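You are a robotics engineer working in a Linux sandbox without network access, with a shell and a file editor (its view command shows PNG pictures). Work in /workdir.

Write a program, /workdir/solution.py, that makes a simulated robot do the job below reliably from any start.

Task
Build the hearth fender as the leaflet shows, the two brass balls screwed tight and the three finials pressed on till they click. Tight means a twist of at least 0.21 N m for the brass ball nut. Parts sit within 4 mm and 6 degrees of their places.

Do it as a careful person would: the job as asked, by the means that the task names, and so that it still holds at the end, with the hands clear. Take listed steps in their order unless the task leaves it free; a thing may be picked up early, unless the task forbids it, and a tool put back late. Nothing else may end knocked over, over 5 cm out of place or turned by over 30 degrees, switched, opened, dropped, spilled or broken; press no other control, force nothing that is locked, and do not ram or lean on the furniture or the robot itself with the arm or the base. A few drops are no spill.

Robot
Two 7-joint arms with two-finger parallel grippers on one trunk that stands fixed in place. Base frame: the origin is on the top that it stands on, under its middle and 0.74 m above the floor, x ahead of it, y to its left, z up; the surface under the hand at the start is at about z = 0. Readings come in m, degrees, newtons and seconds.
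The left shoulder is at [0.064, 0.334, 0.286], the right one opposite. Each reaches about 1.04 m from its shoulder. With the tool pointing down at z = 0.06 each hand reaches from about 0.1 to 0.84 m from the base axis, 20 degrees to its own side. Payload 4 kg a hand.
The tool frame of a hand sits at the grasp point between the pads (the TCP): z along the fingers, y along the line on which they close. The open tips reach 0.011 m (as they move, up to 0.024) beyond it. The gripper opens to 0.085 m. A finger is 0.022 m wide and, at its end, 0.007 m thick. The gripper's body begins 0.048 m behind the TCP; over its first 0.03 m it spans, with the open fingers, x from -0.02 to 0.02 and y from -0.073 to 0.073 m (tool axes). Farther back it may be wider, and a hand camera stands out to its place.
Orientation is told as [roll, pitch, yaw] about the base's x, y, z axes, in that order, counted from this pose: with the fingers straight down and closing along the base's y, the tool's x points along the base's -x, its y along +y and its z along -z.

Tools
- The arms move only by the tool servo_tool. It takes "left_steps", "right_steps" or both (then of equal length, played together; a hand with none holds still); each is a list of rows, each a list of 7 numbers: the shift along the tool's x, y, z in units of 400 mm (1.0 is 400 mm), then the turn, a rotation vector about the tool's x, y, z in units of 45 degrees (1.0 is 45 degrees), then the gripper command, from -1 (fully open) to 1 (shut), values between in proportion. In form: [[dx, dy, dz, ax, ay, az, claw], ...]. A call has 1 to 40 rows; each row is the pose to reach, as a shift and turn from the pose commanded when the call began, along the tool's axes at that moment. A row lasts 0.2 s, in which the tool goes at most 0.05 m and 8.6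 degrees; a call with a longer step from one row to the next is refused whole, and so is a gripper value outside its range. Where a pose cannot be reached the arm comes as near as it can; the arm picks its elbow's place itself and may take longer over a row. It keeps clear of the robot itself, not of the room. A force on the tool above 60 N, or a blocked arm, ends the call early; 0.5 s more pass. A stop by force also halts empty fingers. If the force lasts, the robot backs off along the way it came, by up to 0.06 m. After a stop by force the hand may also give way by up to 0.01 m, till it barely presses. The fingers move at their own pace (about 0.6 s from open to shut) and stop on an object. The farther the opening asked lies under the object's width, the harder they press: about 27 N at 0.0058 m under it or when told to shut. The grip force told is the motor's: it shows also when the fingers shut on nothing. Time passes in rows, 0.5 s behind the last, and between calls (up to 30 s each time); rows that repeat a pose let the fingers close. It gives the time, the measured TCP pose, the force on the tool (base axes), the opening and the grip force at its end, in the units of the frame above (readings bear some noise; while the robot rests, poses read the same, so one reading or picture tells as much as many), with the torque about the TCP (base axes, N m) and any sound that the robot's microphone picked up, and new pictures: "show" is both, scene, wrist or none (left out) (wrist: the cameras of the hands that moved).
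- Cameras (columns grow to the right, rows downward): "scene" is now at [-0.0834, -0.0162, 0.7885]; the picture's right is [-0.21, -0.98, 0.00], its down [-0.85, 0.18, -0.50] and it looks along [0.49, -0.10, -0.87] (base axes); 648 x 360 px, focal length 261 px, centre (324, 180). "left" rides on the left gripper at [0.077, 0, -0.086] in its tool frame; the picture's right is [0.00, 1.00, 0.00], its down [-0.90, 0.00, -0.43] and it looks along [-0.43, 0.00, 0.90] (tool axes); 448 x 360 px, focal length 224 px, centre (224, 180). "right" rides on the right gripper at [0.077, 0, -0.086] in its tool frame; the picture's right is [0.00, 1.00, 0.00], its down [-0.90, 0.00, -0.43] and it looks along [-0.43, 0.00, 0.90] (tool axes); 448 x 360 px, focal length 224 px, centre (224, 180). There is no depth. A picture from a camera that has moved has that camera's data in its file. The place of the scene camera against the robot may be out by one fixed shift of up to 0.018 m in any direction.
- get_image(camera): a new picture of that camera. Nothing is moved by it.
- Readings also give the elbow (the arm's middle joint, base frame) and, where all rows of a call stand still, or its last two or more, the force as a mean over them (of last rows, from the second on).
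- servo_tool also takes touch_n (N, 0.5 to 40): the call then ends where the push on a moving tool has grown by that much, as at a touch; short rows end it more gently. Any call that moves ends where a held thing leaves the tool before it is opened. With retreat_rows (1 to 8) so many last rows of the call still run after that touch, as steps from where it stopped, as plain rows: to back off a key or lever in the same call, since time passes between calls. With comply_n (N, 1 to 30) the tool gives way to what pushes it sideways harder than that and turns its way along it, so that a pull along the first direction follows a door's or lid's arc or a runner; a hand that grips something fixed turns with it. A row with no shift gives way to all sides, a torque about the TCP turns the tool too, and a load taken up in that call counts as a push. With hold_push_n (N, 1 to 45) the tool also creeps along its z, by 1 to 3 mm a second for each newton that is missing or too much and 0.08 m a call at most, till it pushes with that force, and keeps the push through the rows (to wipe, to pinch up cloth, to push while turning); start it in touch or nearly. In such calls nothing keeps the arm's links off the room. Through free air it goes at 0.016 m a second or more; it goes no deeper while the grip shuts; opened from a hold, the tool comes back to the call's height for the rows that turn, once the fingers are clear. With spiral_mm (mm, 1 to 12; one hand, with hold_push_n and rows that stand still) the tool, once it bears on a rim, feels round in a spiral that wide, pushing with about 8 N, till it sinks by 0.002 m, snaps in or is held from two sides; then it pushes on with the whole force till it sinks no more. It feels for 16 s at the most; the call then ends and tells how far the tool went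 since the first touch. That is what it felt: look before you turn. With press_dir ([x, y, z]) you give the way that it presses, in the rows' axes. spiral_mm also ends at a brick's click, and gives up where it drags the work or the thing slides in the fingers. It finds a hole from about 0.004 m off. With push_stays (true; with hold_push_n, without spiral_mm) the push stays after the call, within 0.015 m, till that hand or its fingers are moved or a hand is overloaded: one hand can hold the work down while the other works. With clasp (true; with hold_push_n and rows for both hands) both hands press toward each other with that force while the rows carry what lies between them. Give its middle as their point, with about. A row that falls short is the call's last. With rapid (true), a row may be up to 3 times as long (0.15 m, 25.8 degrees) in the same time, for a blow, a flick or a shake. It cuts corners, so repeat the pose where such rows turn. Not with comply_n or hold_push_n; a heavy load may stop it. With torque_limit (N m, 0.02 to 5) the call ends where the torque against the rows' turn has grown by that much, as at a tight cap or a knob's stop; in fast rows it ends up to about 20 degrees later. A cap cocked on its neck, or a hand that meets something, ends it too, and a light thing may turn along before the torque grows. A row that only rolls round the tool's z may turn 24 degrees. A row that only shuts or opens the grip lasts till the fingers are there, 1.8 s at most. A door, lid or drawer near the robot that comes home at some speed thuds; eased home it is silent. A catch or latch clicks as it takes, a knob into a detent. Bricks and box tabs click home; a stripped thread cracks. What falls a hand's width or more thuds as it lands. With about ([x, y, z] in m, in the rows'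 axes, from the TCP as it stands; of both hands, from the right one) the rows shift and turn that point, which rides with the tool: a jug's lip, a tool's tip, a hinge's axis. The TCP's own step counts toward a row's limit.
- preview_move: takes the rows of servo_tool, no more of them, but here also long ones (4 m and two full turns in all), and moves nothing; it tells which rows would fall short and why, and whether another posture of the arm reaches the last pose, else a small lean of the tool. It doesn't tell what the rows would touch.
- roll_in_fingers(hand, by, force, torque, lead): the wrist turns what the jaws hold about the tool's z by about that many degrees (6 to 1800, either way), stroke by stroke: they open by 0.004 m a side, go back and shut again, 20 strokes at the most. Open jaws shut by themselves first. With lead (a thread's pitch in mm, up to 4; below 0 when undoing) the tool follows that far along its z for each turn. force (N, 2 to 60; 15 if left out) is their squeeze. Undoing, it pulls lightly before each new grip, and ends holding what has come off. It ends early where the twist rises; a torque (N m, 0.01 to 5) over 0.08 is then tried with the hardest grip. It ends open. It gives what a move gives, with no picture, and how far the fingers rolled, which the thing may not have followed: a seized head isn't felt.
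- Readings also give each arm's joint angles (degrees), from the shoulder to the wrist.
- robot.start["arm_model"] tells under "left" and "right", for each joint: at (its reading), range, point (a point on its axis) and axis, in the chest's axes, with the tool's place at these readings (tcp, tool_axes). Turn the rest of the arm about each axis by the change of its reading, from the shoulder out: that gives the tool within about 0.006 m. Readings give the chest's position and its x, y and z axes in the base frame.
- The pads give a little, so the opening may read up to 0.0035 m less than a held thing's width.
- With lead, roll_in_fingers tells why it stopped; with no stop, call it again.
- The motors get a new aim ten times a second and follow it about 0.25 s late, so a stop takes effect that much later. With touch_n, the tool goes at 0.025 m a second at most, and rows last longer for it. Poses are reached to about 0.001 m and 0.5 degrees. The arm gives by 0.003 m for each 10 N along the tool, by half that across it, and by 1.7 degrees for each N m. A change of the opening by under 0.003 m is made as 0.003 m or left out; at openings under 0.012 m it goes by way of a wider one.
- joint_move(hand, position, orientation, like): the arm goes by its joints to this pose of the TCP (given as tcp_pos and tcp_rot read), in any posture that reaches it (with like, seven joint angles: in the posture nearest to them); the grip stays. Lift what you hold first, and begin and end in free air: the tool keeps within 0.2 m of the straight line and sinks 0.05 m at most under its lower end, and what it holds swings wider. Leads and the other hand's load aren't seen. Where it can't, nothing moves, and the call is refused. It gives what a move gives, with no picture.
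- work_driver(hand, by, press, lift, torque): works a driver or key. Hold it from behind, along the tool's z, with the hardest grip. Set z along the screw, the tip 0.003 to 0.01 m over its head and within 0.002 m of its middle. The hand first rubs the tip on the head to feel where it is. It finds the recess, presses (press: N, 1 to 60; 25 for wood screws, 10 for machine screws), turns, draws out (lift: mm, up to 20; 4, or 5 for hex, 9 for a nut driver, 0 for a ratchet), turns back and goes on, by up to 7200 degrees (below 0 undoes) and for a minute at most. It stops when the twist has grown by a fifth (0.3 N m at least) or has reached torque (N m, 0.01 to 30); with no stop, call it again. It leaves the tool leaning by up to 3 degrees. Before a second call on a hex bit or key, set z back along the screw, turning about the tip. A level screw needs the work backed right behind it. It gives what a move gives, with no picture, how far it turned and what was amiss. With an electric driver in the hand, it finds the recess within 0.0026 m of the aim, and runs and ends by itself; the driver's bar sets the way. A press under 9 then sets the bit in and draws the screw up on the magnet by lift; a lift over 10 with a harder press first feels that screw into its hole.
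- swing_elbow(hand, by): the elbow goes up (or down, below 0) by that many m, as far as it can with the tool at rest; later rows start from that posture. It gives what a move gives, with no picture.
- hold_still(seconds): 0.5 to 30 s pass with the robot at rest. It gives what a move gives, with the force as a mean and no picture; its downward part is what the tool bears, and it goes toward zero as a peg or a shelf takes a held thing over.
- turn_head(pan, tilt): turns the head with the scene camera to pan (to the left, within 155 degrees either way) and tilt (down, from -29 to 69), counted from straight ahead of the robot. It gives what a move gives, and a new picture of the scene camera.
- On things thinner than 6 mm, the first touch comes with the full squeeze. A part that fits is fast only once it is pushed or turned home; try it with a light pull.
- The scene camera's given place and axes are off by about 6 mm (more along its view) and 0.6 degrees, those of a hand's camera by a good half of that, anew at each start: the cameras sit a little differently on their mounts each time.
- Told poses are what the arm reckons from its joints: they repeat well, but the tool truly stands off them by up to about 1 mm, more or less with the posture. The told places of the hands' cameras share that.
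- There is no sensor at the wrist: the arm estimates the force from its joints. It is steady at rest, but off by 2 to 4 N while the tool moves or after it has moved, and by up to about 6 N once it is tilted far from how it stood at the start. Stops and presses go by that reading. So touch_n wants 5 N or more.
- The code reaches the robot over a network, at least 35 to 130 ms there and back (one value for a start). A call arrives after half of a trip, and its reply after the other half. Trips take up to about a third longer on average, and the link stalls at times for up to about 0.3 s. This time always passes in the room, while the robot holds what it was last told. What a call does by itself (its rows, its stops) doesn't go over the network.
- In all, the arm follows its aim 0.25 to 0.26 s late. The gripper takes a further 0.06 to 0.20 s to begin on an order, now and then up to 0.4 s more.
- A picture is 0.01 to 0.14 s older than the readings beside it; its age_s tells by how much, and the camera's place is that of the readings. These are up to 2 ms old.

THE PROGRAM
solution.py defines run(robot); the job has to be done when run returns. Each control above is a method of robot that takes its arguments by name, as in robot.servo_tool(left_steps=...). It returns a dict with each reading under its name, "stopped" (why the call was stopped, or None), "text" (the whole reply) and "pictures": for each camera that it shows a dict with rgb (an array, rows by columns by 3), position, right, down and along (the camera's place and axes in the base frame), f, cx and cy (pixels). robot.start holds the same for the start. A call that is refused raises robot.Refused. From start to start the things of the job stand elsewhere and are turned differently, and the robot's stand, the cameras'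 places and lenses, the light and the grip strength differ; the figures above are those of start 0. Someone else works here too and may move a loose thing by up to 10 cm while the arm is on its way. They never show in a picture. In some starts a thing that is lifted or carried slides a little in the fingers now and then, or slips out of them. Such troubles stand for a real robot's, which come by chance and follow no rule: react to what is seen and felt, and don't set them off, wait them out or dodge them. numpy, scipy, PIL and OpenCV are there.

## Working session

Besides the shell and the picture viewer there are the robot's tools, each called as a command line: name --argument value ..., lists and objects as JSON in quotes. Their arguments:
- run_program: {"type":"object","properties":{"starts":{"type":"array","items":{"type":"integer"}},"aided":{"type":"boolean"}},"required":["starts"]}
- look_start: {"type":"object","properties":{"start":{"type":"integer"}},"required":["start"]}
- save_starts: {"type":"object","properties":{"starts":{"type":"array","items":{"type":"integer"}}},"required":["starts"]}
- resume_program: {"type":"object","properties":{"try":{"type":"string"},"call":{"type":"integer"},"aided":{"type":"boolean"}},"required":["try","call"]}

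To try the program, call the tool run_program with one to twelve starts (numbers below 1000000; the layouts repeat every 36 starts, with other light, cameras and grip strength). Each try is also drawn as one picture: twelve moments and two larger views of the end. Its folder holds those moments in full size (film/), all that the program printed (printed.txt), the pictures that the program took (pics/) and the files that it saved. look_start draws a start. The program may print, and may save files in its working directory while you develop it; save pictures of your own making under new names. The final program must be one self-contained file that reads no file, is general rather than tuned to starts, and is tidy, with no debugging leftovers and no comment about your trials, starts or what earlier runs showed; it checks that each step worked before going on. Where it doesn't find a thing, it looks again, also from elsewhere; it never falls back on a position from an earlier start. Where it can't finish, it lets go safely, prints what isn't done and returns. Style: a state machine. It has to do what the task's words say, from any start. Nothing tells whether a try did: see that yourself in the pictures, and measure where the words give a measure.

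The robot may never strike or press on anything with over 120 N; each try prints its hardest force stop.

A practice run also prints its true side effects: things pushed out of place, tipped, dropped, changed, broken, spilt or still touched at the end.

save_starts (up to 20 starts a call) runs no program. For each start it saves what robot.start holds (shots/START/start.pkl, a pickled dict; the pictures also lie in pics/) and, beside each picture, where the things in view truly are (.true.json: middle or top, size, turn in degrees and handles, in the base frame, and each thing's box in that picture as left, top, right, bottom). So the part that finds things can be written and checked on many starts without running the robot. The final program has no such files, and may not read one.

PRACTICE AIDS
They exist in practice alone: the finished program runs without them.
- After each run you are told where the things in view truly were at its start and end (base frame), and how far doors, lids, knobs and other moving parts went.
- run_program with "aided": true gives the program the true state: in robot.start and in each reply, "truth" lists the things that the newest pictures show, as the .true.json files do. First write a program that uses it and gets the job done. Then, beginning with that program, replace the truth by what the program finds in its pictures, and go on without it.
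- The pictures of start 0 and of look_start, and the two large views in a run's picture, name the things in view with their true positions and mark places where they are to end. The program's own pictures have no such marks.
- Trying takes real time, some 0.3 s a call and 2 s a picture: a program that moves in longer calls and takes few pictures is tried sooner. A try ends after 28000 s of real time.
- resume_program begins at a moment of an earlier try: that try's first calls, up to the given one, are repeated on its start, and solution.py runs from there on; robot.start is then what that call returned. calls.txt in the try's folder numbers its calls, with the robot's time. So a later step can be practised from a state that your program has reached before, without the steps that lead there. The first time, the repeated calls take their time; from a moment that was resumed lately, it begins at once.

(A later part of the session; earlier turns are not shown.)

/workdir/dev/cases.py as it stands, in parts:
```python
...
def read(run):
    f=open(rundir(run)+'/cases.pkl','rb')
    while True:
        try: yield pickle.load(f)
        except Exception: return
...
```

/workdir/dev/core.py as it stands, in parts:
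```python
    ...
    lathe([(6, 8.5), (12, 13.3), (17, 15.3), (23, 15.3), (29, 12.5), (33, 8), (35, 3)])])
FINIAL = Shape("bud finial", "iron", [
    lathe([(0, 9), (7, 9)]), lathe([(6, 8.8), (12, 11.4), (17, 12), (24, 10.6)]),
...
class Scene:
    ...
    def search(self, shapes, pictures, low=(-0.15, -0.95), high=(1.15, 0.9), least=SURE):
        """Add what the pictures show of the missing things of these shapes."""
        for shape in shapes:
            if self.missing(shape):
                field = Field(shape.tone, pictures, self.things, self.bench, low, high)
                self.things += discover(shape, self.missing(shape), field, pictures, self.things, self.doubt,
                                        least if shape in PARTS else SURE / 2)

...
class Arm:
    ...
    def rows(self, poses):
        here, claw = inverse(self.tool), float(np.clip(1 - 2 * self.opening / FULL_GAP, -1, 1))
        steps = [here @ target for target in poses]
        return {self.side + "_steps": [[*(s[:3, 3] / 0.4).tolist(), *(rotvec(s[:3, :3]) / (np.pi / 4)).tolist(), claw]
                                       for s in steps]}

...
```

```bash
cd /workdir && a=$(grep -n "move bud finial \[0.448, -0.025" runs/027_start241/log.txt | head -1 | cut -d: -f1); tail -n +$a runs/027_start241/log.txt | head -150 | grep -v "joint\| pic \|^    " | sed 's/bud finial //; s/ cpu .*//; s/support.*moved/moved/; s/servo [rl] //; s/stopped in row/row/; s/(right hand): //' | cut -c1-175 | head -100
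```

```text
  move [0.448, -0.025, 0.021] z[-0.0, 0.0, 1.0] 0.94 right to slot 14 cost 0.5 grip [0.0, 0.0, 0.034] lean 0 open 0.048
== approach
  #636 t1657 [0.4477, -0.0252, 0.1366] [-0.1, -18.3, -150.1] F [-2.2, -1.1, -0.3] g 0.0485  
  #639 t1666 [0.4484, -0.0251, 0.1046] [0.0, 0.0, 90.0] F [0.0, -0.7, -0.5] g 0.0485  
  pre [0.448, -0.025, 0.021] z[-0.0, -0.0, 1.0] 0.94 moved [-0.0, -0.1, -0.0] [0.0, -0.0, 0.0]  
== grip
  #642 t1668 [0.4474, -0.0247, 0.078] [0.1, 0.0, 90.1] F [1.2, -0.6, -0.8] g 0.0485  
  #643 t1670 [0.4484, -0.0247, 0.0346] [0.0, 0.0, 90.1] F [0.8, 0.6, -0.2] g 0.0485 {'touch_n': 10} 
  #644 t1671 [0.4483, -0.0248, 0.0344] [0.0, 0.0, 90.1] F [0.7, 0.6, -0.5] g 0.0485  
  #645 t1673 [0.4483, -0.0247, 0.0345] [0.0, 0.0, 90.0] F [0.8, 0.4, -0.7] g 0.0228  
== lift
  #646 t1676 [0.4481, -0.0243, 0.0892] [0.0, 0.0, 90.0] F [-0.3, 0.7, -1.3] g 0.0228 {'touch_n': 18} 
== bring
  #650 t1683 [0.3433, -0.0904, 0.2776] [0.0, 0.0, 151.1] F [-0.4, -0.2, -1.9] g 0.0228  
  put lean 0 cost 0.1
== align
  #653 t1685 [0.3083, -0.0554, 0.2772] [0.0, 0.0, 151.1] F [0.7, 0.2, -0.9] g 0.0228  
  load mid [0.2, -0.7, 0.1] rot [0.1, 0.0, 0.0] 
  #655 t1686 [0.3429, -0.0907, 0.278] [0.0, 0.0, 151.6] F [-0.3, 0.2, -1.1] g 0.0228  
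  fender True 0.7 [0.9, -0.4, 0.0] [0.0, 0.0, 0.3] 
== insert
  #657 t1688 [0.3436, -0.0897, 0.2783] [0.0, 0.0, 151.7] F [-0.6, 0.4, -1.2] g 0.0228  
  #658 t1690 [0.3437, -0.0903, 0.2501] [0.3, 0.1, 151.3] F [0.2, 0.8, -1.0] g 0.0228 {'touch_n': 8} 
  #659 t1691 [0.3437, -0.0894, 0.2487] [0.3, 0.1, 151.3] F [0.0, 0.0, -0.7] g 0.0228 {'touch_n': 8} 
  #660 t1693 [0.3436, -0.0892, 0.2335] [0.3, 0.0, 151.3] F [-0.7, 0.5, 0.8] g 0.0228 {'touch_n': 8} row 8 TOUCH
  height 1.0
== click
  #661 t1695 [0.345, -0.0892, 0.2295] [-0.1, -0.2, 151.2] F [-1.2, -0.8, 14.7] g 0.0232 {'hold_push_n': 18} 
  #662 t1697 [0.3449, -0.0894, 0.2217] [0.0, -0.1, 151.2] F [-1.6, -1.6, 24.8] g 0.0228 {'hold_push_n': 26} 
  #663 t1699 [0.3452, -0.0893, 0.2216] [0.0, -0.1, 151.2] F [-2.8, -2.7, 33.2] g 0.0228 {'hold_push_n': 34} 
  #664 t1700 [0.3456, -0.0892, 0.2217] [0.0, -0.1, 151.2] F [-4.3, -4.3, 41.7] g 0.0228 {'hold_push_n': 42} 
  #665 t1702 [0.3439, -0.0895, 0.2222] [0.3, -0.3, 151.2] F [-0.1, 0.6, 2.6] g 0.0228 {'hold_push_n': 3} 
  #666 t1705 [0.3431, -0.0898, 0.2338] [0.2, -0.3, 151.3] F [0.3, 0.1, -0.4] g 0.0228 {'touch_n': 8} 
  height 1.3
== withdraw
  #667 t1708 [0.3442, -0.0899, 0.2771] [0.2, -0.3, 151.8] F [-0.2, 0.5, -1.7] g 0.0228 {'touch_n': 18} 
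== bring
  #670 t1712 [0.3442, -0.0904, 0.2775] [0.4, -0.1, -178.6] F [-2.2, 0.1, -1.6] g 0.0228  
  put lean 0 cost 0.2
== align
  #673 t1714 [0.3084, -0.0548, 0.2771] [0.4, -0.1, -178.6] F [-0.2, -0.1, -2.0] g 0.0228  
  load mid [-0.1, -0.6, -0.1] rot [0.1, -0.0, -0.0] 
  #675 t1716 [0.3447, -0.091, 0.2783] [0.4, -0.1, -178.6] F [-0.8, 0.3, -1.4] g 0.0228  
  fender True 0.66 [0.9, 1.0, 0.0] [0.0, 0.0, -0.1] 
== insert
  #677 t1717 [0.3423, -0.0896, 0.2777] [0.2, 0.0, -178.5] F [-0.4, 0.5, -2.0] g 0.0228  
  #678 t1720 [0.3427, -0.0897, 0.2504] [0.0, 0.0, -178.6] F [-0.2, 1.5, -1.0] g 0.0228 {'touch_n': 8} 
  #679 t1720 [0.3434, -0.0895, 0.2492] [0.5, 0.0, -178.6] F [0.5, 0.9, -1.2] g 0.0228 {'touch_n': 8} 
  #680 t1722 [0.3432, -0.0903, 0.2252] [-0.1, 0.0, -178.6] F [0.4, 2.0, -2.4] g 0.0228 {'touch_n': 8} 
  height -7.3
== withdraw
  #681 t1726 [0.3422, -0.0893, 0.2775] [0.4, 0.0, -178.6] F [-0.6, 1.8, -2.0] g 0.0228 {'touch_n': 18} 
!! SETBACK the does not go in
PRINT Setback: the does not go in
== recover
== put_aside
== bring
  #684 t1732 [0.5238, -0.3998, 0.0895] [0.3, -0.2, 90.0] F [0.3, -0.4, -1.3] g 0.0228  
  put lean 0 cost 0.3
== set_down
  load mid [-0.0, 0.3, -0.0] rot [-0.0, -0.0, 0.0] 
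  #687 t1734 [0.5237, -0.3991, 0.0901] [0.4, 0.3, 90.0] F [0.8, 0.1, -1.2] g 0.0228  
  #688 t1737 [0.5241, -0.3998, 0.0335] [0.0, 0.3, 90.0] F [1.0, -0.2, -1.4] g 0.0228 {'touch_n': 7} 
== release
  #689 t1739 [0.5244, -0.4007, 0.0336] [-0.1, 0.0, 90.0] F [1.4, -0.4, -0.4] g 0.0401  
  #690 t1743 [0.5243, -0.4005, 0.1113] [-0.1, 0.0, 90.0] F [0.5, -1.3, -1.4] g 0.0401 {'touch_n': 15} 
== verify
  #692 t1745 [0.5241, -0.4005, 0.1112] [0.0, 0.0, 90.0] F [0.5, -1.3, -1.4] g 0.0851  
== look_again
== choose
== study
== look_again
== choose
  move [0.525, -0.4, 0.021] z[0.0, 0.0, 1.0] 0.97 right to slot 14 cost 0.4 grip [0.0, 0.0, 0.034] lean 0 open 0.048
== approach
  #715 t1806 [0.5101, -0.4258, 0.1332] [-0.1, -33.5, 60.2] F [0.4, -0.1, -1.7] g 0.0485  
  #718 t1811 [0.525, -0.3997, 0.1047] [0.1, 0.1, 90.2] F [-1.1, 0.0, -1.3] g 0.0485  
!! SETBACK the is not where it was
  pre [0.525, -0.4, 0.021] z[0.0, 0.0, 1.0] 0.97 moved [0.0, 0.0, 0.0] [0.0, 0.0, 0.0]  
PRINT Setback: the is not where it was
== recover
  #721 t1812 [0.5248, -0.3997, 0.1046] [-0.4, 0.1, 90.2] F [-0.7, 0.7, -1.4] g 0.0583  
  #722 t1816 [0.5245, -0.3998, 0.1645] [-0.4, 0.1, 90.2] F [1.0, 0.6, -0.1] g 0.0583 {'touch_n': 15} 
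== look_again
  #723 t1817 [0.5246, -0.3997, 0.1643] [-0.4, 0.1, 90.2] F [1.3, 0.6, -0.2] g 0.0851  
== choose
== study
```

```bash
cd /workdir && python3 - <<'EOF'
import glob,re,collections
C=collections.Counter()
for f in sorted(glob.glob('runs/02[0247]_*/log.txt')):
    L=open(f).read().split('\n'); lean=None; out=[]
    for i,l in enumerate(L):
        if l.startswith('  put lean'): lean=l.split()[2]
        if l.startswith('== click'):
            h0=float(L[i-1].split()[1]) if 'height' in L[i-1] else None
            j=i+1; rows=[]
            while not L[j].startswith('=='): rows.append(L[j]); j+=1
            z=lambda r:float(re.search(r'\[[-\d.]+, [-\d.]+, ([-\d.]+)\]',r).group(1))
            z0=[z(r) for r in L[i-8:i] if 'servo' in r][-1]
            P=[(re.search(r"hold_push_n': (\d+)",r).group(1),round((z(r)-z0)*1000),'snap' in r) for r in rows if 'hold_push_n' in r and "': 3}" not in r]
            ok=P[-1][2] or len(P)==1; C[P[-1][0] if ok else 'none']+=1
            if P[-1][0]!='18' or not ok: out.append('L%s h%s %s%s'%(lean,h0,' '.join('%s:%d'%p[:2] for p in P),'' if ok else ' NO'))
    if out: print(f[5:17],' | '.join(out))
print(C)
EOF
```

```text
020_start108 L75 h0.1 18:-1 26:-2
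020_start113 L45 h-2.7 18:-1 26:-1 34:-1 42:-1 NO | L45 h-3.5 18:-1 26:-1 34:-1 42:-1 NO | L65 h5.5 18:0 26:-4 | L65 h3.3 18:-3 26:-6
020_start116 L55 h0.8 18:-1 26:-2
020_start125 L55 h1.4 18:-1 26:-3
020_start129 L75 h0.7 18:-1 26:-3
022_start150 L90 h0.8 18:-1 26:-8
022_start163 L75 h2.4 18:-1 26:-3 | L65 h4.1 18:-4 26:-9
022_start173 L90 h2.6 18:-3 26:-10
022_start175 L65 h1.7 18:0 26:-1 | L45 h0.9 18:-1 26:-2
024_start217 L55 h0.4 18:-4 26:-5 34:-5 42:-5 NO | L55 h-3.7 18:0 26:0 34:0 42:-1 NO | L65 h0.9 18:-4 26:-5 34:-6
024_start220 L55 h6.3 18:-2 26:-10 34:-10 42:-10 NO | L55 h-3.3 18:0 26:0 34:-1 42:-1 NO | L55 h0.1 18:-4 26:-4 34:-5
024_start223 L55 h4.6 18:-2 26:-3
024_start228 L90 h-0.2 18:-1 26:-2
024_start232 L55 h0.3 18:-3 26:-4
027_start241 L0 h1.0 18:-4 26:-12 34:-12 42:-12 NO | L0 h0.9 18:-7 26:-11 34:-11 42:-11 NO | L0 h1.3 18:-7 26:-12 34:-12 42:-12 NO | L0 h1.2 18:-5 26:-11 34:-11 42:-11 NO | L0 h0.7 18:-6 26:-11 34:-11 42:-11 NO | L0 h1.2 18:-8 26:-12 34:-12 42:-12 NO | L0 h0.7 18:-7 26:-11 34:-11 42:-11 NO | L65 h2.4 18:-5 26:-8
027_start242 L45 h1.5 18:-1 26:-6
027_start253 L65 h1.4 18:-6 26:-6 34:-6 42:-6
027_start274 L65 h0.9 18:-1 26:-6 | L90 h1.7 18:0 26:-2 | L45 h1.5 18:-3 26:-6
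Counter({'18': 98, '26': 20, 'none': 13, '34': 2, '42': 1})
```

```bash
cd /workdir; wc -l src/*.py; cat src/h_job.py
```

```text
    96 src/a_geometry.py
   222 src/b1_shapes.py
    94 src/b2_kinematics.py
   140 src/c1_pictures.py
   234 src/c2_fitting.py
   438 src/c3_search.py
   174 src/d_scene.py
   260 src/e_arm.py
   365 src/f_plans.py
   265 src/g_sight.py
   495 src/h_job.py
  2783 total
# ----------------------------------------------------------------------------- the state machine

MOST_SETBACKS, MOST_STATES, MOST_DETOURS, MOST_SURVEYS = 30, 1200, 12, 4
MARGINS = 3 * MM, 0.5 * MM, -2.5 * MM           # around the hand; with the last it may brush a neighbour
RESTS_AT = {NUT: 7.5 * MM, FINIAL: 2 * MM}      # over its seat, before it is turned or pressed
# A part that has slid in the fingers seems to stay high; up to so many mm it can only be down all the same.
SLIDE = {POST: 22, TWISTED: 22, KNUCKLED: 22, CHANNEL: 12, BRASS: 9, RING: 16, NUT: 3.2, FINIAL: 4.5}
# Tries aside: mm across the line on which the fingers close, mm along it, and degrees of turn.
PECKS = {**dict.fromkeys(BARS, [(3, 0, 0), (-3, 0, 0), (6, 0, 0), (-6, 0, 0), (0, 3, 0), (0, -3, 0)]),
         **dict.fromkeys(RAILS, [(0, 0, 1), (0, 0, -1)]),
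         RING: [(1, 0, 0), (-1, 0, 0)],
         NUT: [(3, 0, 0), (-3, 0, 0)],
         FINIAL: [3 * heading(degrees) for degrees in (0, 180, 60, 240, 120, 300)]}
STRAIGHT = (0, 0, 0)
TWIST, PITCH_MM = 0.4, 1.25


class Job:
    """Each state does one thing, checks it, and returns the state that comes next."""

    def __init__(self, robot):
        self.link = Link(robot)
        left, right = self.arms = Arm(self.link, "left"), Arm(self.link, "right")
        left.other, right.other = right, left
        self.sight = Sight(self.link, self.arms)
        self.move = self.put = self.twin = None
        self.failed = []            # reaches that did not work: (arm, tool pose)
        self.doubted = []           # places of things that have just had a second look
        self.suspects = []          # places where something has gone wrong
        self.studied = set()        # nuts and finials whose tilt is known
        self.surveys = 0            # since the last part went in
        self.detours = 0            # moves since then, or since the last survey

    @property
    def scene(self):
        return self.sight.scene

    def run(self):
        state, setbacks = self.begin, 0
        for _ in range(MOST_STATES):
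            try:
                state = state()
            except (Setback, self.link.refused) as setback:
                print(f"Setback: {setback}")
                setbacks += 1
                state = self.recover if self.sight.calibrated else self.begin
            if state is None or setbacks > MOST_SETBACKS:
                break
        self.finish()

    def suspect(self, place):
        self.suspects = [p for p in self.suspects if np.hypot(*(p - place)[:2]) > 0.1] + [place]

    def is_first_doubt(self, thing):
        """Whether a thing that is not seen well where it should be has had no second look there yet."""
        is_first = all(np.linalg.norm(thing.middle - place) > 0.012 for place in self.doubted)
        self.doubted.append(thing.middle)
        return is_first

    # ---- finding things and choosing a move

    def begin(self):
        for arm in self.arms:
            self.sight.park(arm)
        self.sight.find_bench()
        return self.survey

    def survey(self):
        self.surveys += 1
        if self.surveys > MOST_SURVEYS:
            return None
        self.failed, self.studied, self.detours = [], set(), 0
        self.sight.survey()
        if not self.sight.calibrated:
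            return self.survey
        x, y, _ = self.scene.base.middle
        self.link.call("turn_head", pan=float(np.degrees(np.arctan2(y, x + 0.1))), tilt=60)
        return self.choose

    def choose(self):
        """Find the next move of the leaflet's first unfinished step."""
        slots = self.scene.next_slots
        if not slots:
            return None
        parts = self.scene.loose(slots[0].shape)
        if slots[0].shape in RESTS_AT and not self.studied.issuperset(parts):
            return self.study
        self.detours += 1
        for margin in MARGINS if parts and self.detours <= MOST_DETOURS else ():
            self.move = next(self.moves(slots, margin), None)
            if self.move:
                return self.approach
        return self.shove if parts and self.detours <= MOST_DETOURS else self.survey

    def study(self):
        """Look at the nuts or the finials from the sides, to see how each of them is tilted."""
        scene = self.scene
        for part in scene.loose(scene.next_slots[0].shape):
            if part not in self.studied:
                before, pictures = part.pose, self.sight.views(self.arms, part.middle, 3, 0.2, dip=45)
                if not pictures or orient(part, pictures, scene.without(part)) < SURE:
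                    part.pose = before
                    if self.is_first_doubt(part):
                        self.suspect(part.middle)
                self.studied.add(part)
        return self.look_again

    def moves(self, slots, margin):
        """Moves that bring the job on: straight into a slot, to a better grip, or clearing the way."""
        scene = self.scene

        def planner(part):
            return Planner(scene, self.arms, part, self.failed, margin)

        def out_of_the_way(parts):
            return filter(None, (planner(part).by_regrip(None) for part in parts if not scene.stands_in_rack(part)))

        for slot in slots:
            yield from filter(None, (planner(part).direct(slot) for part in scene.loose() if scene.is_on(part, slot)))
        for slot in slots:
            yield from out_of_the_way(blockers(Thing(slot.shape, scene.seat(slot)), slot.rise, scene.loose(), None))
            planners = [planner(part) for part in scene.loose(slot.shape)]
            free = [p for p in planners if not blockers(p.part, 0.05, scene.loose(), p.part)]
            yield from sorted(filter(None, (p.direct(slot) for p in free)), key=lambda move: move.cost)
            yield from filter(None, (p.by_regrip(slot) for p in free))
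        wanted = scene.loose(*(slot.shape for slot in slots))
        for part in wanted:
            gaps = {other: gap(other, [part]) for other in scene.loose() if other is not part}
            yield from out_of_the_way(sorted((other for other in gaps if gaps[other] < 0.035), key=gaps.get))
        yield from out_of_the_way(wanted if margin < MM and self.detours == 1 else ())

    def shove(self):
        """Push a part that no grip gets at out of its corner."""
        scene, slots = self.scene, self.scene.next_slots
        parts = [part for part in scene.loose(*(slot.shape for slot in slots))
                 if not (scene.stands_in_rack(part) or any(scene.is_on(part, slot) for slot in slots))]
        for margin, part in itertools.product(MARGINS[1:], parts):
            planner = Planner(scene, self.arms, part, self.failed, margin)
            push = not planner.by_regrip(None) and planner.shove()
            if push:
                arm, (before, behind, end, _) = push.arm, push.poses
                self.failed.append((arm, behind))
                arm.set_fingers(0)
                if self.sight.go(arm, push.postures) and arm.glide(before, rest=1) and arm.can_glide(behind, end):
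                    if arm.glide(behind, 0.005, rest=1, touch_n=10):
                        arm.glide(end, 0.004, touch_n=10)
                    arm.glide(arm.tool @ shift(z=-0.05), 0.01, touch_n=15)
                    self.suspect(carry(end @ inverse(behind), part.middle))
                return self.look_again
        return self.survey

    # ---- taking a part

    def approach(self):
        """Go before the part, and see from there whether it still lies as planned."""
        move, arm = self.move, self.move.arm
        self.put, move.part.pose = None, move.start
        arm.set_fingers(move.pick.opening)
        if not (self.sight.go(arm, move.pick.postures) and arm.glide(move.pick.poses[0], rest=1)
                and arm.can_glide(*move.pick.poses[1:])):
            self.failed.append((arm, move.pick.poses[1]))
            return self.choose
        if not self.sight.watch_part(move.part, self.sight.picture(arm)) and self.is_first_doubt(move.part):
            raise Setback(f"the {move.part.shape.name} is not where it was")
        return self.grip

    def grip(self):
        move = self.move
        arm, part, width = move.arm, move.part, move.hold.width
        tool = off_the_bench(part.pose @ move.grip, width)
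        arm.glide(tool @ shift(z=-0.045))
        arm.glide(tool, 0.005, rest=1, touch_n=10)
        if apart(arm.tool, tool)[0] > 3 * MM:
            self.failed.append((arm, tool))
            raise Setback(f"the fingers met something at the {part.shape.name}")
        if apart(arm.tool, tool)[0] > 0.7 * MM:
            arm.glide(tool, rest=1)
        offset = (inverse(arm.tool) @ tool)[:3, 3] * (1, 0, 1)
        arm.set_fingers(0)
        if not move.is_held:
            if arm.gap < 3 * MM and part.score < SURE:
                self.scene.dismiss(part)
            raise Setback(f"the fingers did not shut on the {part.shape.name}")
        arm.load = Thing(part.shape, shift(*offset) @ inverse(tool) @ part.pose)
        self.scene.things.remove(part)
        self.studied.discard(part)
        if not (move.slot and self.scene.is_on(part, move.slot)):
            return self.lift
        self.put = Reach(arm, move.pick.poses[::-1], None, move.pick.opening, 0)
        self.twin = min(twins(part.shape), key=lambda twin: apart(move.goal @ twin, part.pose)[1])
        return self.insert

    def lift(self):
        poses = self.move.pick.poses
        came_free = self.pull_up(shift(z=poses[2][2, 3] - poses[1][2, 3]) @ self.move.arm.tool)
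        self.check_grip()
        if not came_free:
            raise Setback(f"the {self.move.part.shape.name} does not come free")
        return self.bring

    def pull_up(self, top):
        """Take the part up to a tool pose; a rail on the bars gives way to them. Tells whether it came free."""
        arm = self.move.arm
        if arm.load.shape not in RAILS or arm.held.middle[2] < BASE_TOP + 0.05:
            return arm.glide(top, 0.005, rest=1, touch_n=18)
        for _ in range(8):
            left = top[2, 3] - arm.tool[2, 3]
            if left < 2 * MM or not self.move.is_held:
                return True
            arm.glide(shift(z=min(0.02 - left, 0)) @ top, 0.002, comply_n=3)
        return False

    def check_grip(self):
        if not self.move.is_held:
            raise Setback(f"the {self.move.part.shape.name} has slipped out")

    # ---- putting it in its place

    def bring(self):
        """Take the part over its goal, planning for the way in which it really sits in the fingers."""
        move, arm = self.move, self.move.arm
        for margin in MARGINS[:2]:
            planner = Planner(self.scene, [arm], arm.held, self.failed, margin)
            station = planner.seat(move.slot) if move.slot else planner.station(move.goal, False)
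            found = station.leaving(arm, inverse(arm.load.pose), move.hold.width, 8)
            if found:
                break
        else:
            return self.put_aside
        _, self.put, self.twin = found
        move.goal = station.pose
        arrived = self.sight.go(arm, self.put.postures) and arm.glide(self.put.poses[0], rest=1)
        self.check_grip()
        if not (arrived and arm.can_glide(*self.put.poses[1:])):
            self.failed.append((arm, self.put.poses[1]))
            return self.bring
        return self.align if move.slot else self.set_down

    def put_aside(self):
        """Choose a free place for the part in the fingers; best it stands or lies there as it did before."""
        move, arm = self.move, self.move.arm
        planner = Planner(self.scene, [arm], arm.held, self.failed, MM)
        if move.part.shape in BARS and move.tries:
            lying, put = planner.tipping(move.hold)
            if put and self.sight.go(arm, put.postures):
                move.goal, move.slot, self.put, self.twin = lying, None, put, np.eye(4)
                return self.tip_over
        places = itertools.chain.from_iterable(planner.resting_places(any_way=True))
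        for at in sorted(places, key=lambda at: abs(at[2, 2] - move.part.pose[2, 2]) > 0.5) + [move.part.pose]:
            if planner.station(at, False).leaving(arm, inverse(arm.load.pose), move.hold.width, 8):
                move.goal, move.slot, move.tries = at, None, 0
                return self.bring
        return None

    def over(self, height, peck=STRAIGHT):
        """The tool pose that holds the part so high over its goal."""
        move = self.move
        goal = self.scene.seat(move.slot) if move.slot else move.goal
        closing = unit(self.put.poses[1][:3, 1] * (1, 1, 0))
        aside = (peck[0] * np.cross(closing, EZ) + peck[1] * closing) * MM
        nudged = shift(*goal[:3, 3] + aside + height * EZ) @ turn(EZ, peck[2]) @ pose(goal[:3, :3])
        return nudged @ self.twin @ inverse(move.arm.load.pose)

    def height(self):
        """How far the part is over its goal."""
        return self.move.arm.tool[2, 3] - self.over(0)[2, 3]

    def look_at_load(self):
        """See how the part sits in the fingers, and come back over the goal. Tells whether the plan still holds."""
        arm, planned, height = self.move.arm, self.over(0), self.height()
        self.sight.watch_load(arm)
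        self.check_grip()
        return np.less(apart(planned, self.over(0)), (0.02, 8)).all() and arm.glide(self.over(height), rest=1)

    def look_at_fender(self):
        """Fit the fender under the part in the fingers. Tells whether the plan still holds."""
        scene, arm, planned = self.scene, self.move.arm, self.over(0)
        guides = [scene.base] if self.move.slot.shape in BARS else scene.mounted
        if not self.sight.watch_fender(arm, self.sight.picture(arm), guides) and self.is_first_doubt(scene.base):
            raise Setback("the fender is not where it was")
        return np.less(apart(planned, self.over(0)), (0.01, 8)).all()

    def align(self):
        slot, arm = self.move.slot, self.move.arm
        self.link.sounds = ""
        if not (self.look_at_load() and self.look_at_fender()):
            return self.bring
        if slot.rise - slot.entry > 0.05:
            arm.glide(self.over(slot.rise))
            came_down = arm.glide(self.over(slot.entry + 0.015), rest=1, touch_n=10)
            self.check_grip()
            if not (came_down and self.look_at_fender()):
                return self.withdraw
        return self.insert

    def lower(self, peck):
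        """Take the part down till it touches."""
        move, arm = self.move, self.move.arm
        arm.glide(self.over(self.height(), peck))
        for height, step, rest in ((move.entry + 3 * MM, 0.004, 1), (move.entry + MM, 0.004, 0),
                                   (RESTS_AT.get(move.part.shape, 0) - 9 * MM, 0.003, 0)):
            if height < self.height() and not arm.glide(self.over(height, peck), step, rest, touch_n=8):
                break

    def work_down(self, peck):
        """Rub a rail or a ring round its goal in widening circles, and follow it down each time that it sinks."""
        arm, shape, radius = self.move.arm, self.move.part.shape, 2
        oval, down = (0.3, 2.2 * MM) if shape is RING else (1, 3 * MM)
        circle = np.array([self.scene.base.pose[:3, :3] @ (heading(k) * (oval, 1, 1)) for k in range(0, 360, 30)])
        while self.move.is_held and self.height() > down and radius <= (5 if self.height() < SLIDE[shape] * MM else 8):
            height = self.height()
            arm.rub(8, (self.over(height, peck) - arm.tool)[:3, 3] + radius * MM * circle)
            radius += 1
            if self.height() < height - 3 * MM:
                self.lower(peck)
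                radius = 2
        arm.glide(self.over(self.height(), peck))

    def insert(self):
        """Lower the part; where it stays high, feel for the way in, or try a little aside."""
        move, arm, shape = self.move, self.move.arm, self.move.part.shape
        rest = RESTS_AT.get(shape, 0)
        most = rest + SLIDE[shape] * MM
        for peck in (STRAIGHT, *PECKS[shape]):
            if peck is not STRAIGHT and not self.pull_up(self.over(max(move.entry, self.height()) + 8 * MM)):
                break
            self.lower(peck)
            if shape in (*RAILS, RING) and move.slot and self.height() > 2.2 * MM:
                self.work_down(peck)
            elif rest + 3 * MM < self.height() < move.entry - 4 * MM:
                arm.press(14)
            if shape is NUT and self.height() > most:
                arm.press(10, 3, spiral_mm=4)
            self.check_grip()
            if self.height() < rest - 7 * MM:
                break       # it has gone down beside its place
            if self.height() < most:
                return {NUT: self.screw, FINIAL: self.click}.get(shape, self.release)
        return self.withdraw

    def rise(self):
        """Take the part up, clear of its goal. Tells whether it came free."""
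        move, tool = self.move, self.move.arm.tool
        if not self.put or np.hypot(*(self.over(0) - tool)[:2, 3]) > 0.02:
            return self.pull_up(shift(z=0.03) @ tool)
        way = move.slot.rise - self.height() if move.slot else self.put.poses[0][2, 3] - tool[2, 3]
        return way < 0.01 or self.pull_up(self.over(self.height() + way))

    def withdraw(self):
        """Go up again, and look anew for another try."""
        move, arm = self.move, self.move.arm
        came_free = self.rise()
        self.check_grip()
        move.tries += 1
        if move.tries > 1 or not came_free:
            self.failed.append((arm, self.put.poses[1]))
            raise Setback(f"the {move.part.shape.name} does not go in")
        return self.bring

    def roll(self, degrees):
        """Turn the nut in the fingers. Gives the robot's account of it."""
        torque, lead = (TWIST, PITCH_MM) if degrees > 0 else (1.5 * TWIST, -PITCH_MM)
        told = self.link.call("roll_in_fingers", hand=self.move.arm.side, by=degrees, force=30, torque=torque,
                              lead=lead)["text"]
        if "hold nothing" in told or "shut on nothing" in told:
            raise Setback("the nut has left the fingers")
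        return told

    def screw(self):
        """Turn the nut down till it is tight on the rail."""
        start = self.height()
        for calls in range(8):
            before = self.height()
            if "torque asked" in self.roll(1080):
                return self.release if self.height() < max(3 * MM, start - 5.5 * MM) else self.unscrew
            if self.height() < start - 13 * MM or (calls > 1 and self.height() > before - MM):
                break
        return self.unscrew

    def unscrew(self):
        """Take off a nut that has seized on its way, or has not taken the thread."""
        for _ in range(5):
            if "come off" in self.roll(-1080):
                break
        self.move.arm.set_fingers(0)
        self.move.tries += 1
        return self.withdraw

    def click(self):
        """Press the finial on, harder and harder till it clicks; one that is on already holds a light pull."""
        arm = self.move.arm
        for force in (18, 26, 34, 42):
            arm.press(force, 6)
            if "snap" in self.link.sounds or "click" in self.link.sounds:
                return self.release
        arm.ease()
        is_fast = not arm.glide(shift(z=0.012) @ arm.tool, 0.001, touch_n=8)
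        return self.release if is_fast else self.withdraw

    def set_down(self):
        if not self.look_at_load():
            return self.bring
        if self.move.entry:
            return self.insert
        self.move.arm.glide(self.over(-0.5 * MM), 0.004, rest=1, touch_n=7)
        self.check_grip()
        return self.release

    def tip_over(self):
        """Stand a bar that goes into no hole on the bench, and lay it down; it swivels between the pads."""
        arm, (upright, lying, _) = self.move.arm, self.put.poses
        arm.glide(shift(z=-0.08) @ upright, 0.004, touch_n=7)
        for share in (0.6, 0.9):
            arm.rub(6, np.linspace(0, share, 30)[:, None] * (lying - arm.tool)[:3, 3])
        arm.glide(off_the_bench(shift(z=-0.02) @ lying, self.move.hold.width), 0.004, touch_n=22)
        self.check_grip()
        return self.release

    def release(self):
        scene, move, arm = self.scene, self.move, self.move.arm
        move.part.pose = move.goal @ self.twin
        arm.ease()
        arm.set_fingers(max(self.put.opening, arm.gap))
        arm.load = None
        if move.slot:
            scene.mount(move.slot, move.part)
        else:
            scene.things.append(move.part)
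        back = inverse(self.put.poses[1]) @ self.put.poses[2]
        if not arm.glide(shift(z=8 * MM) @ arm.tool @ back, 0.01, rest=1, touch_n=15):
            raise Setback("the hand does not come clear")
        return self.count if move.slot and move.slot.shape in RESTS_AT else self.verify

    def verify(self):
        """See that the part has stayed where it was let go."""
        scene, move = self.scene, self.move
        part, pictures = move.part, [self.sight.picture(move.arm)]
        pictures += self.sight.views([move.arm], part.middle, 1, taken=pictures)
        if not move.slot:
            if examine(part, pictures, scene.things) < SURE:
                self.suspect(part.middle)
            return self.look_again
        if not (scene.sits(move.slot, pictures) or self.sight.check_slot(move.slot)):
            raise Setback(f"the {part.shape.name} does not sit in its place")
        return self.count

    def count(self):
        print(f"Step {self.move.slot.step}: a {self.move.part.shape.name} is in place")
        self.failed, self.doubted, self.surveys, self.detours = [], [], 0, 0
        if "thud" in self.link.sounds:
            self.suspect(self.scene.base.middle)
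        return self.look_again

    # ---- when things go wrong

    def recover(self):
        """Get the hand clear, and have it set aside what it still holds."""
        for arm in self.sight.out:
            place = arm.tool[:3, 3]
            self.suspect(place)
            if arm.load and self.move.is_held and self.rise() and self.move.is_held:
                return self.put_aside
            arm.load = None
            arm.ease()
            arm.set_fingers(arm.gap + 0.01)
            if place[2] < 0.3:
                arm.glide(arm.tool @ shift(z=-0.06), touch_n=15)
        return self.look_again

    def look_again(self):
        """Bring the scene up to date where something has gone wrong."""
        while self.suspects:
            self.studied.clear()
            self.sight.look_around(self.suspects.pop())
        return self.choose

    def finish(self):
        """Lay down what a hand still holds, take the arms away, and tell what is left undone."""
        for arm in self.arms:
            try:
                if arm.load:
                    arm.glide(shift(z=-arm.tool[2, 3]) @ arm.tool, 0.005, touch_n=8)
                    arm.set_fingers(arm.gap + 0.012)
                    arm.load = None
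                    arm.glide(arm.tool @ shift(z=-APPROACH), touch_n=15)
                self.sight.park(arm)
            except (Setback, self.link.refused) as setback:
                print(f"Setback: {setback}")
        undone = [slot for slot in (self.scene.slots if self.scene else fender_slots()) if slot.part is None]
        print("Not done: " + ", ".join(f"{slot.shape.name} (step {slot.step})" for slot in undone) if undone
              else "The fender is built.")


def run(robot):
    Job(robot).run()
```

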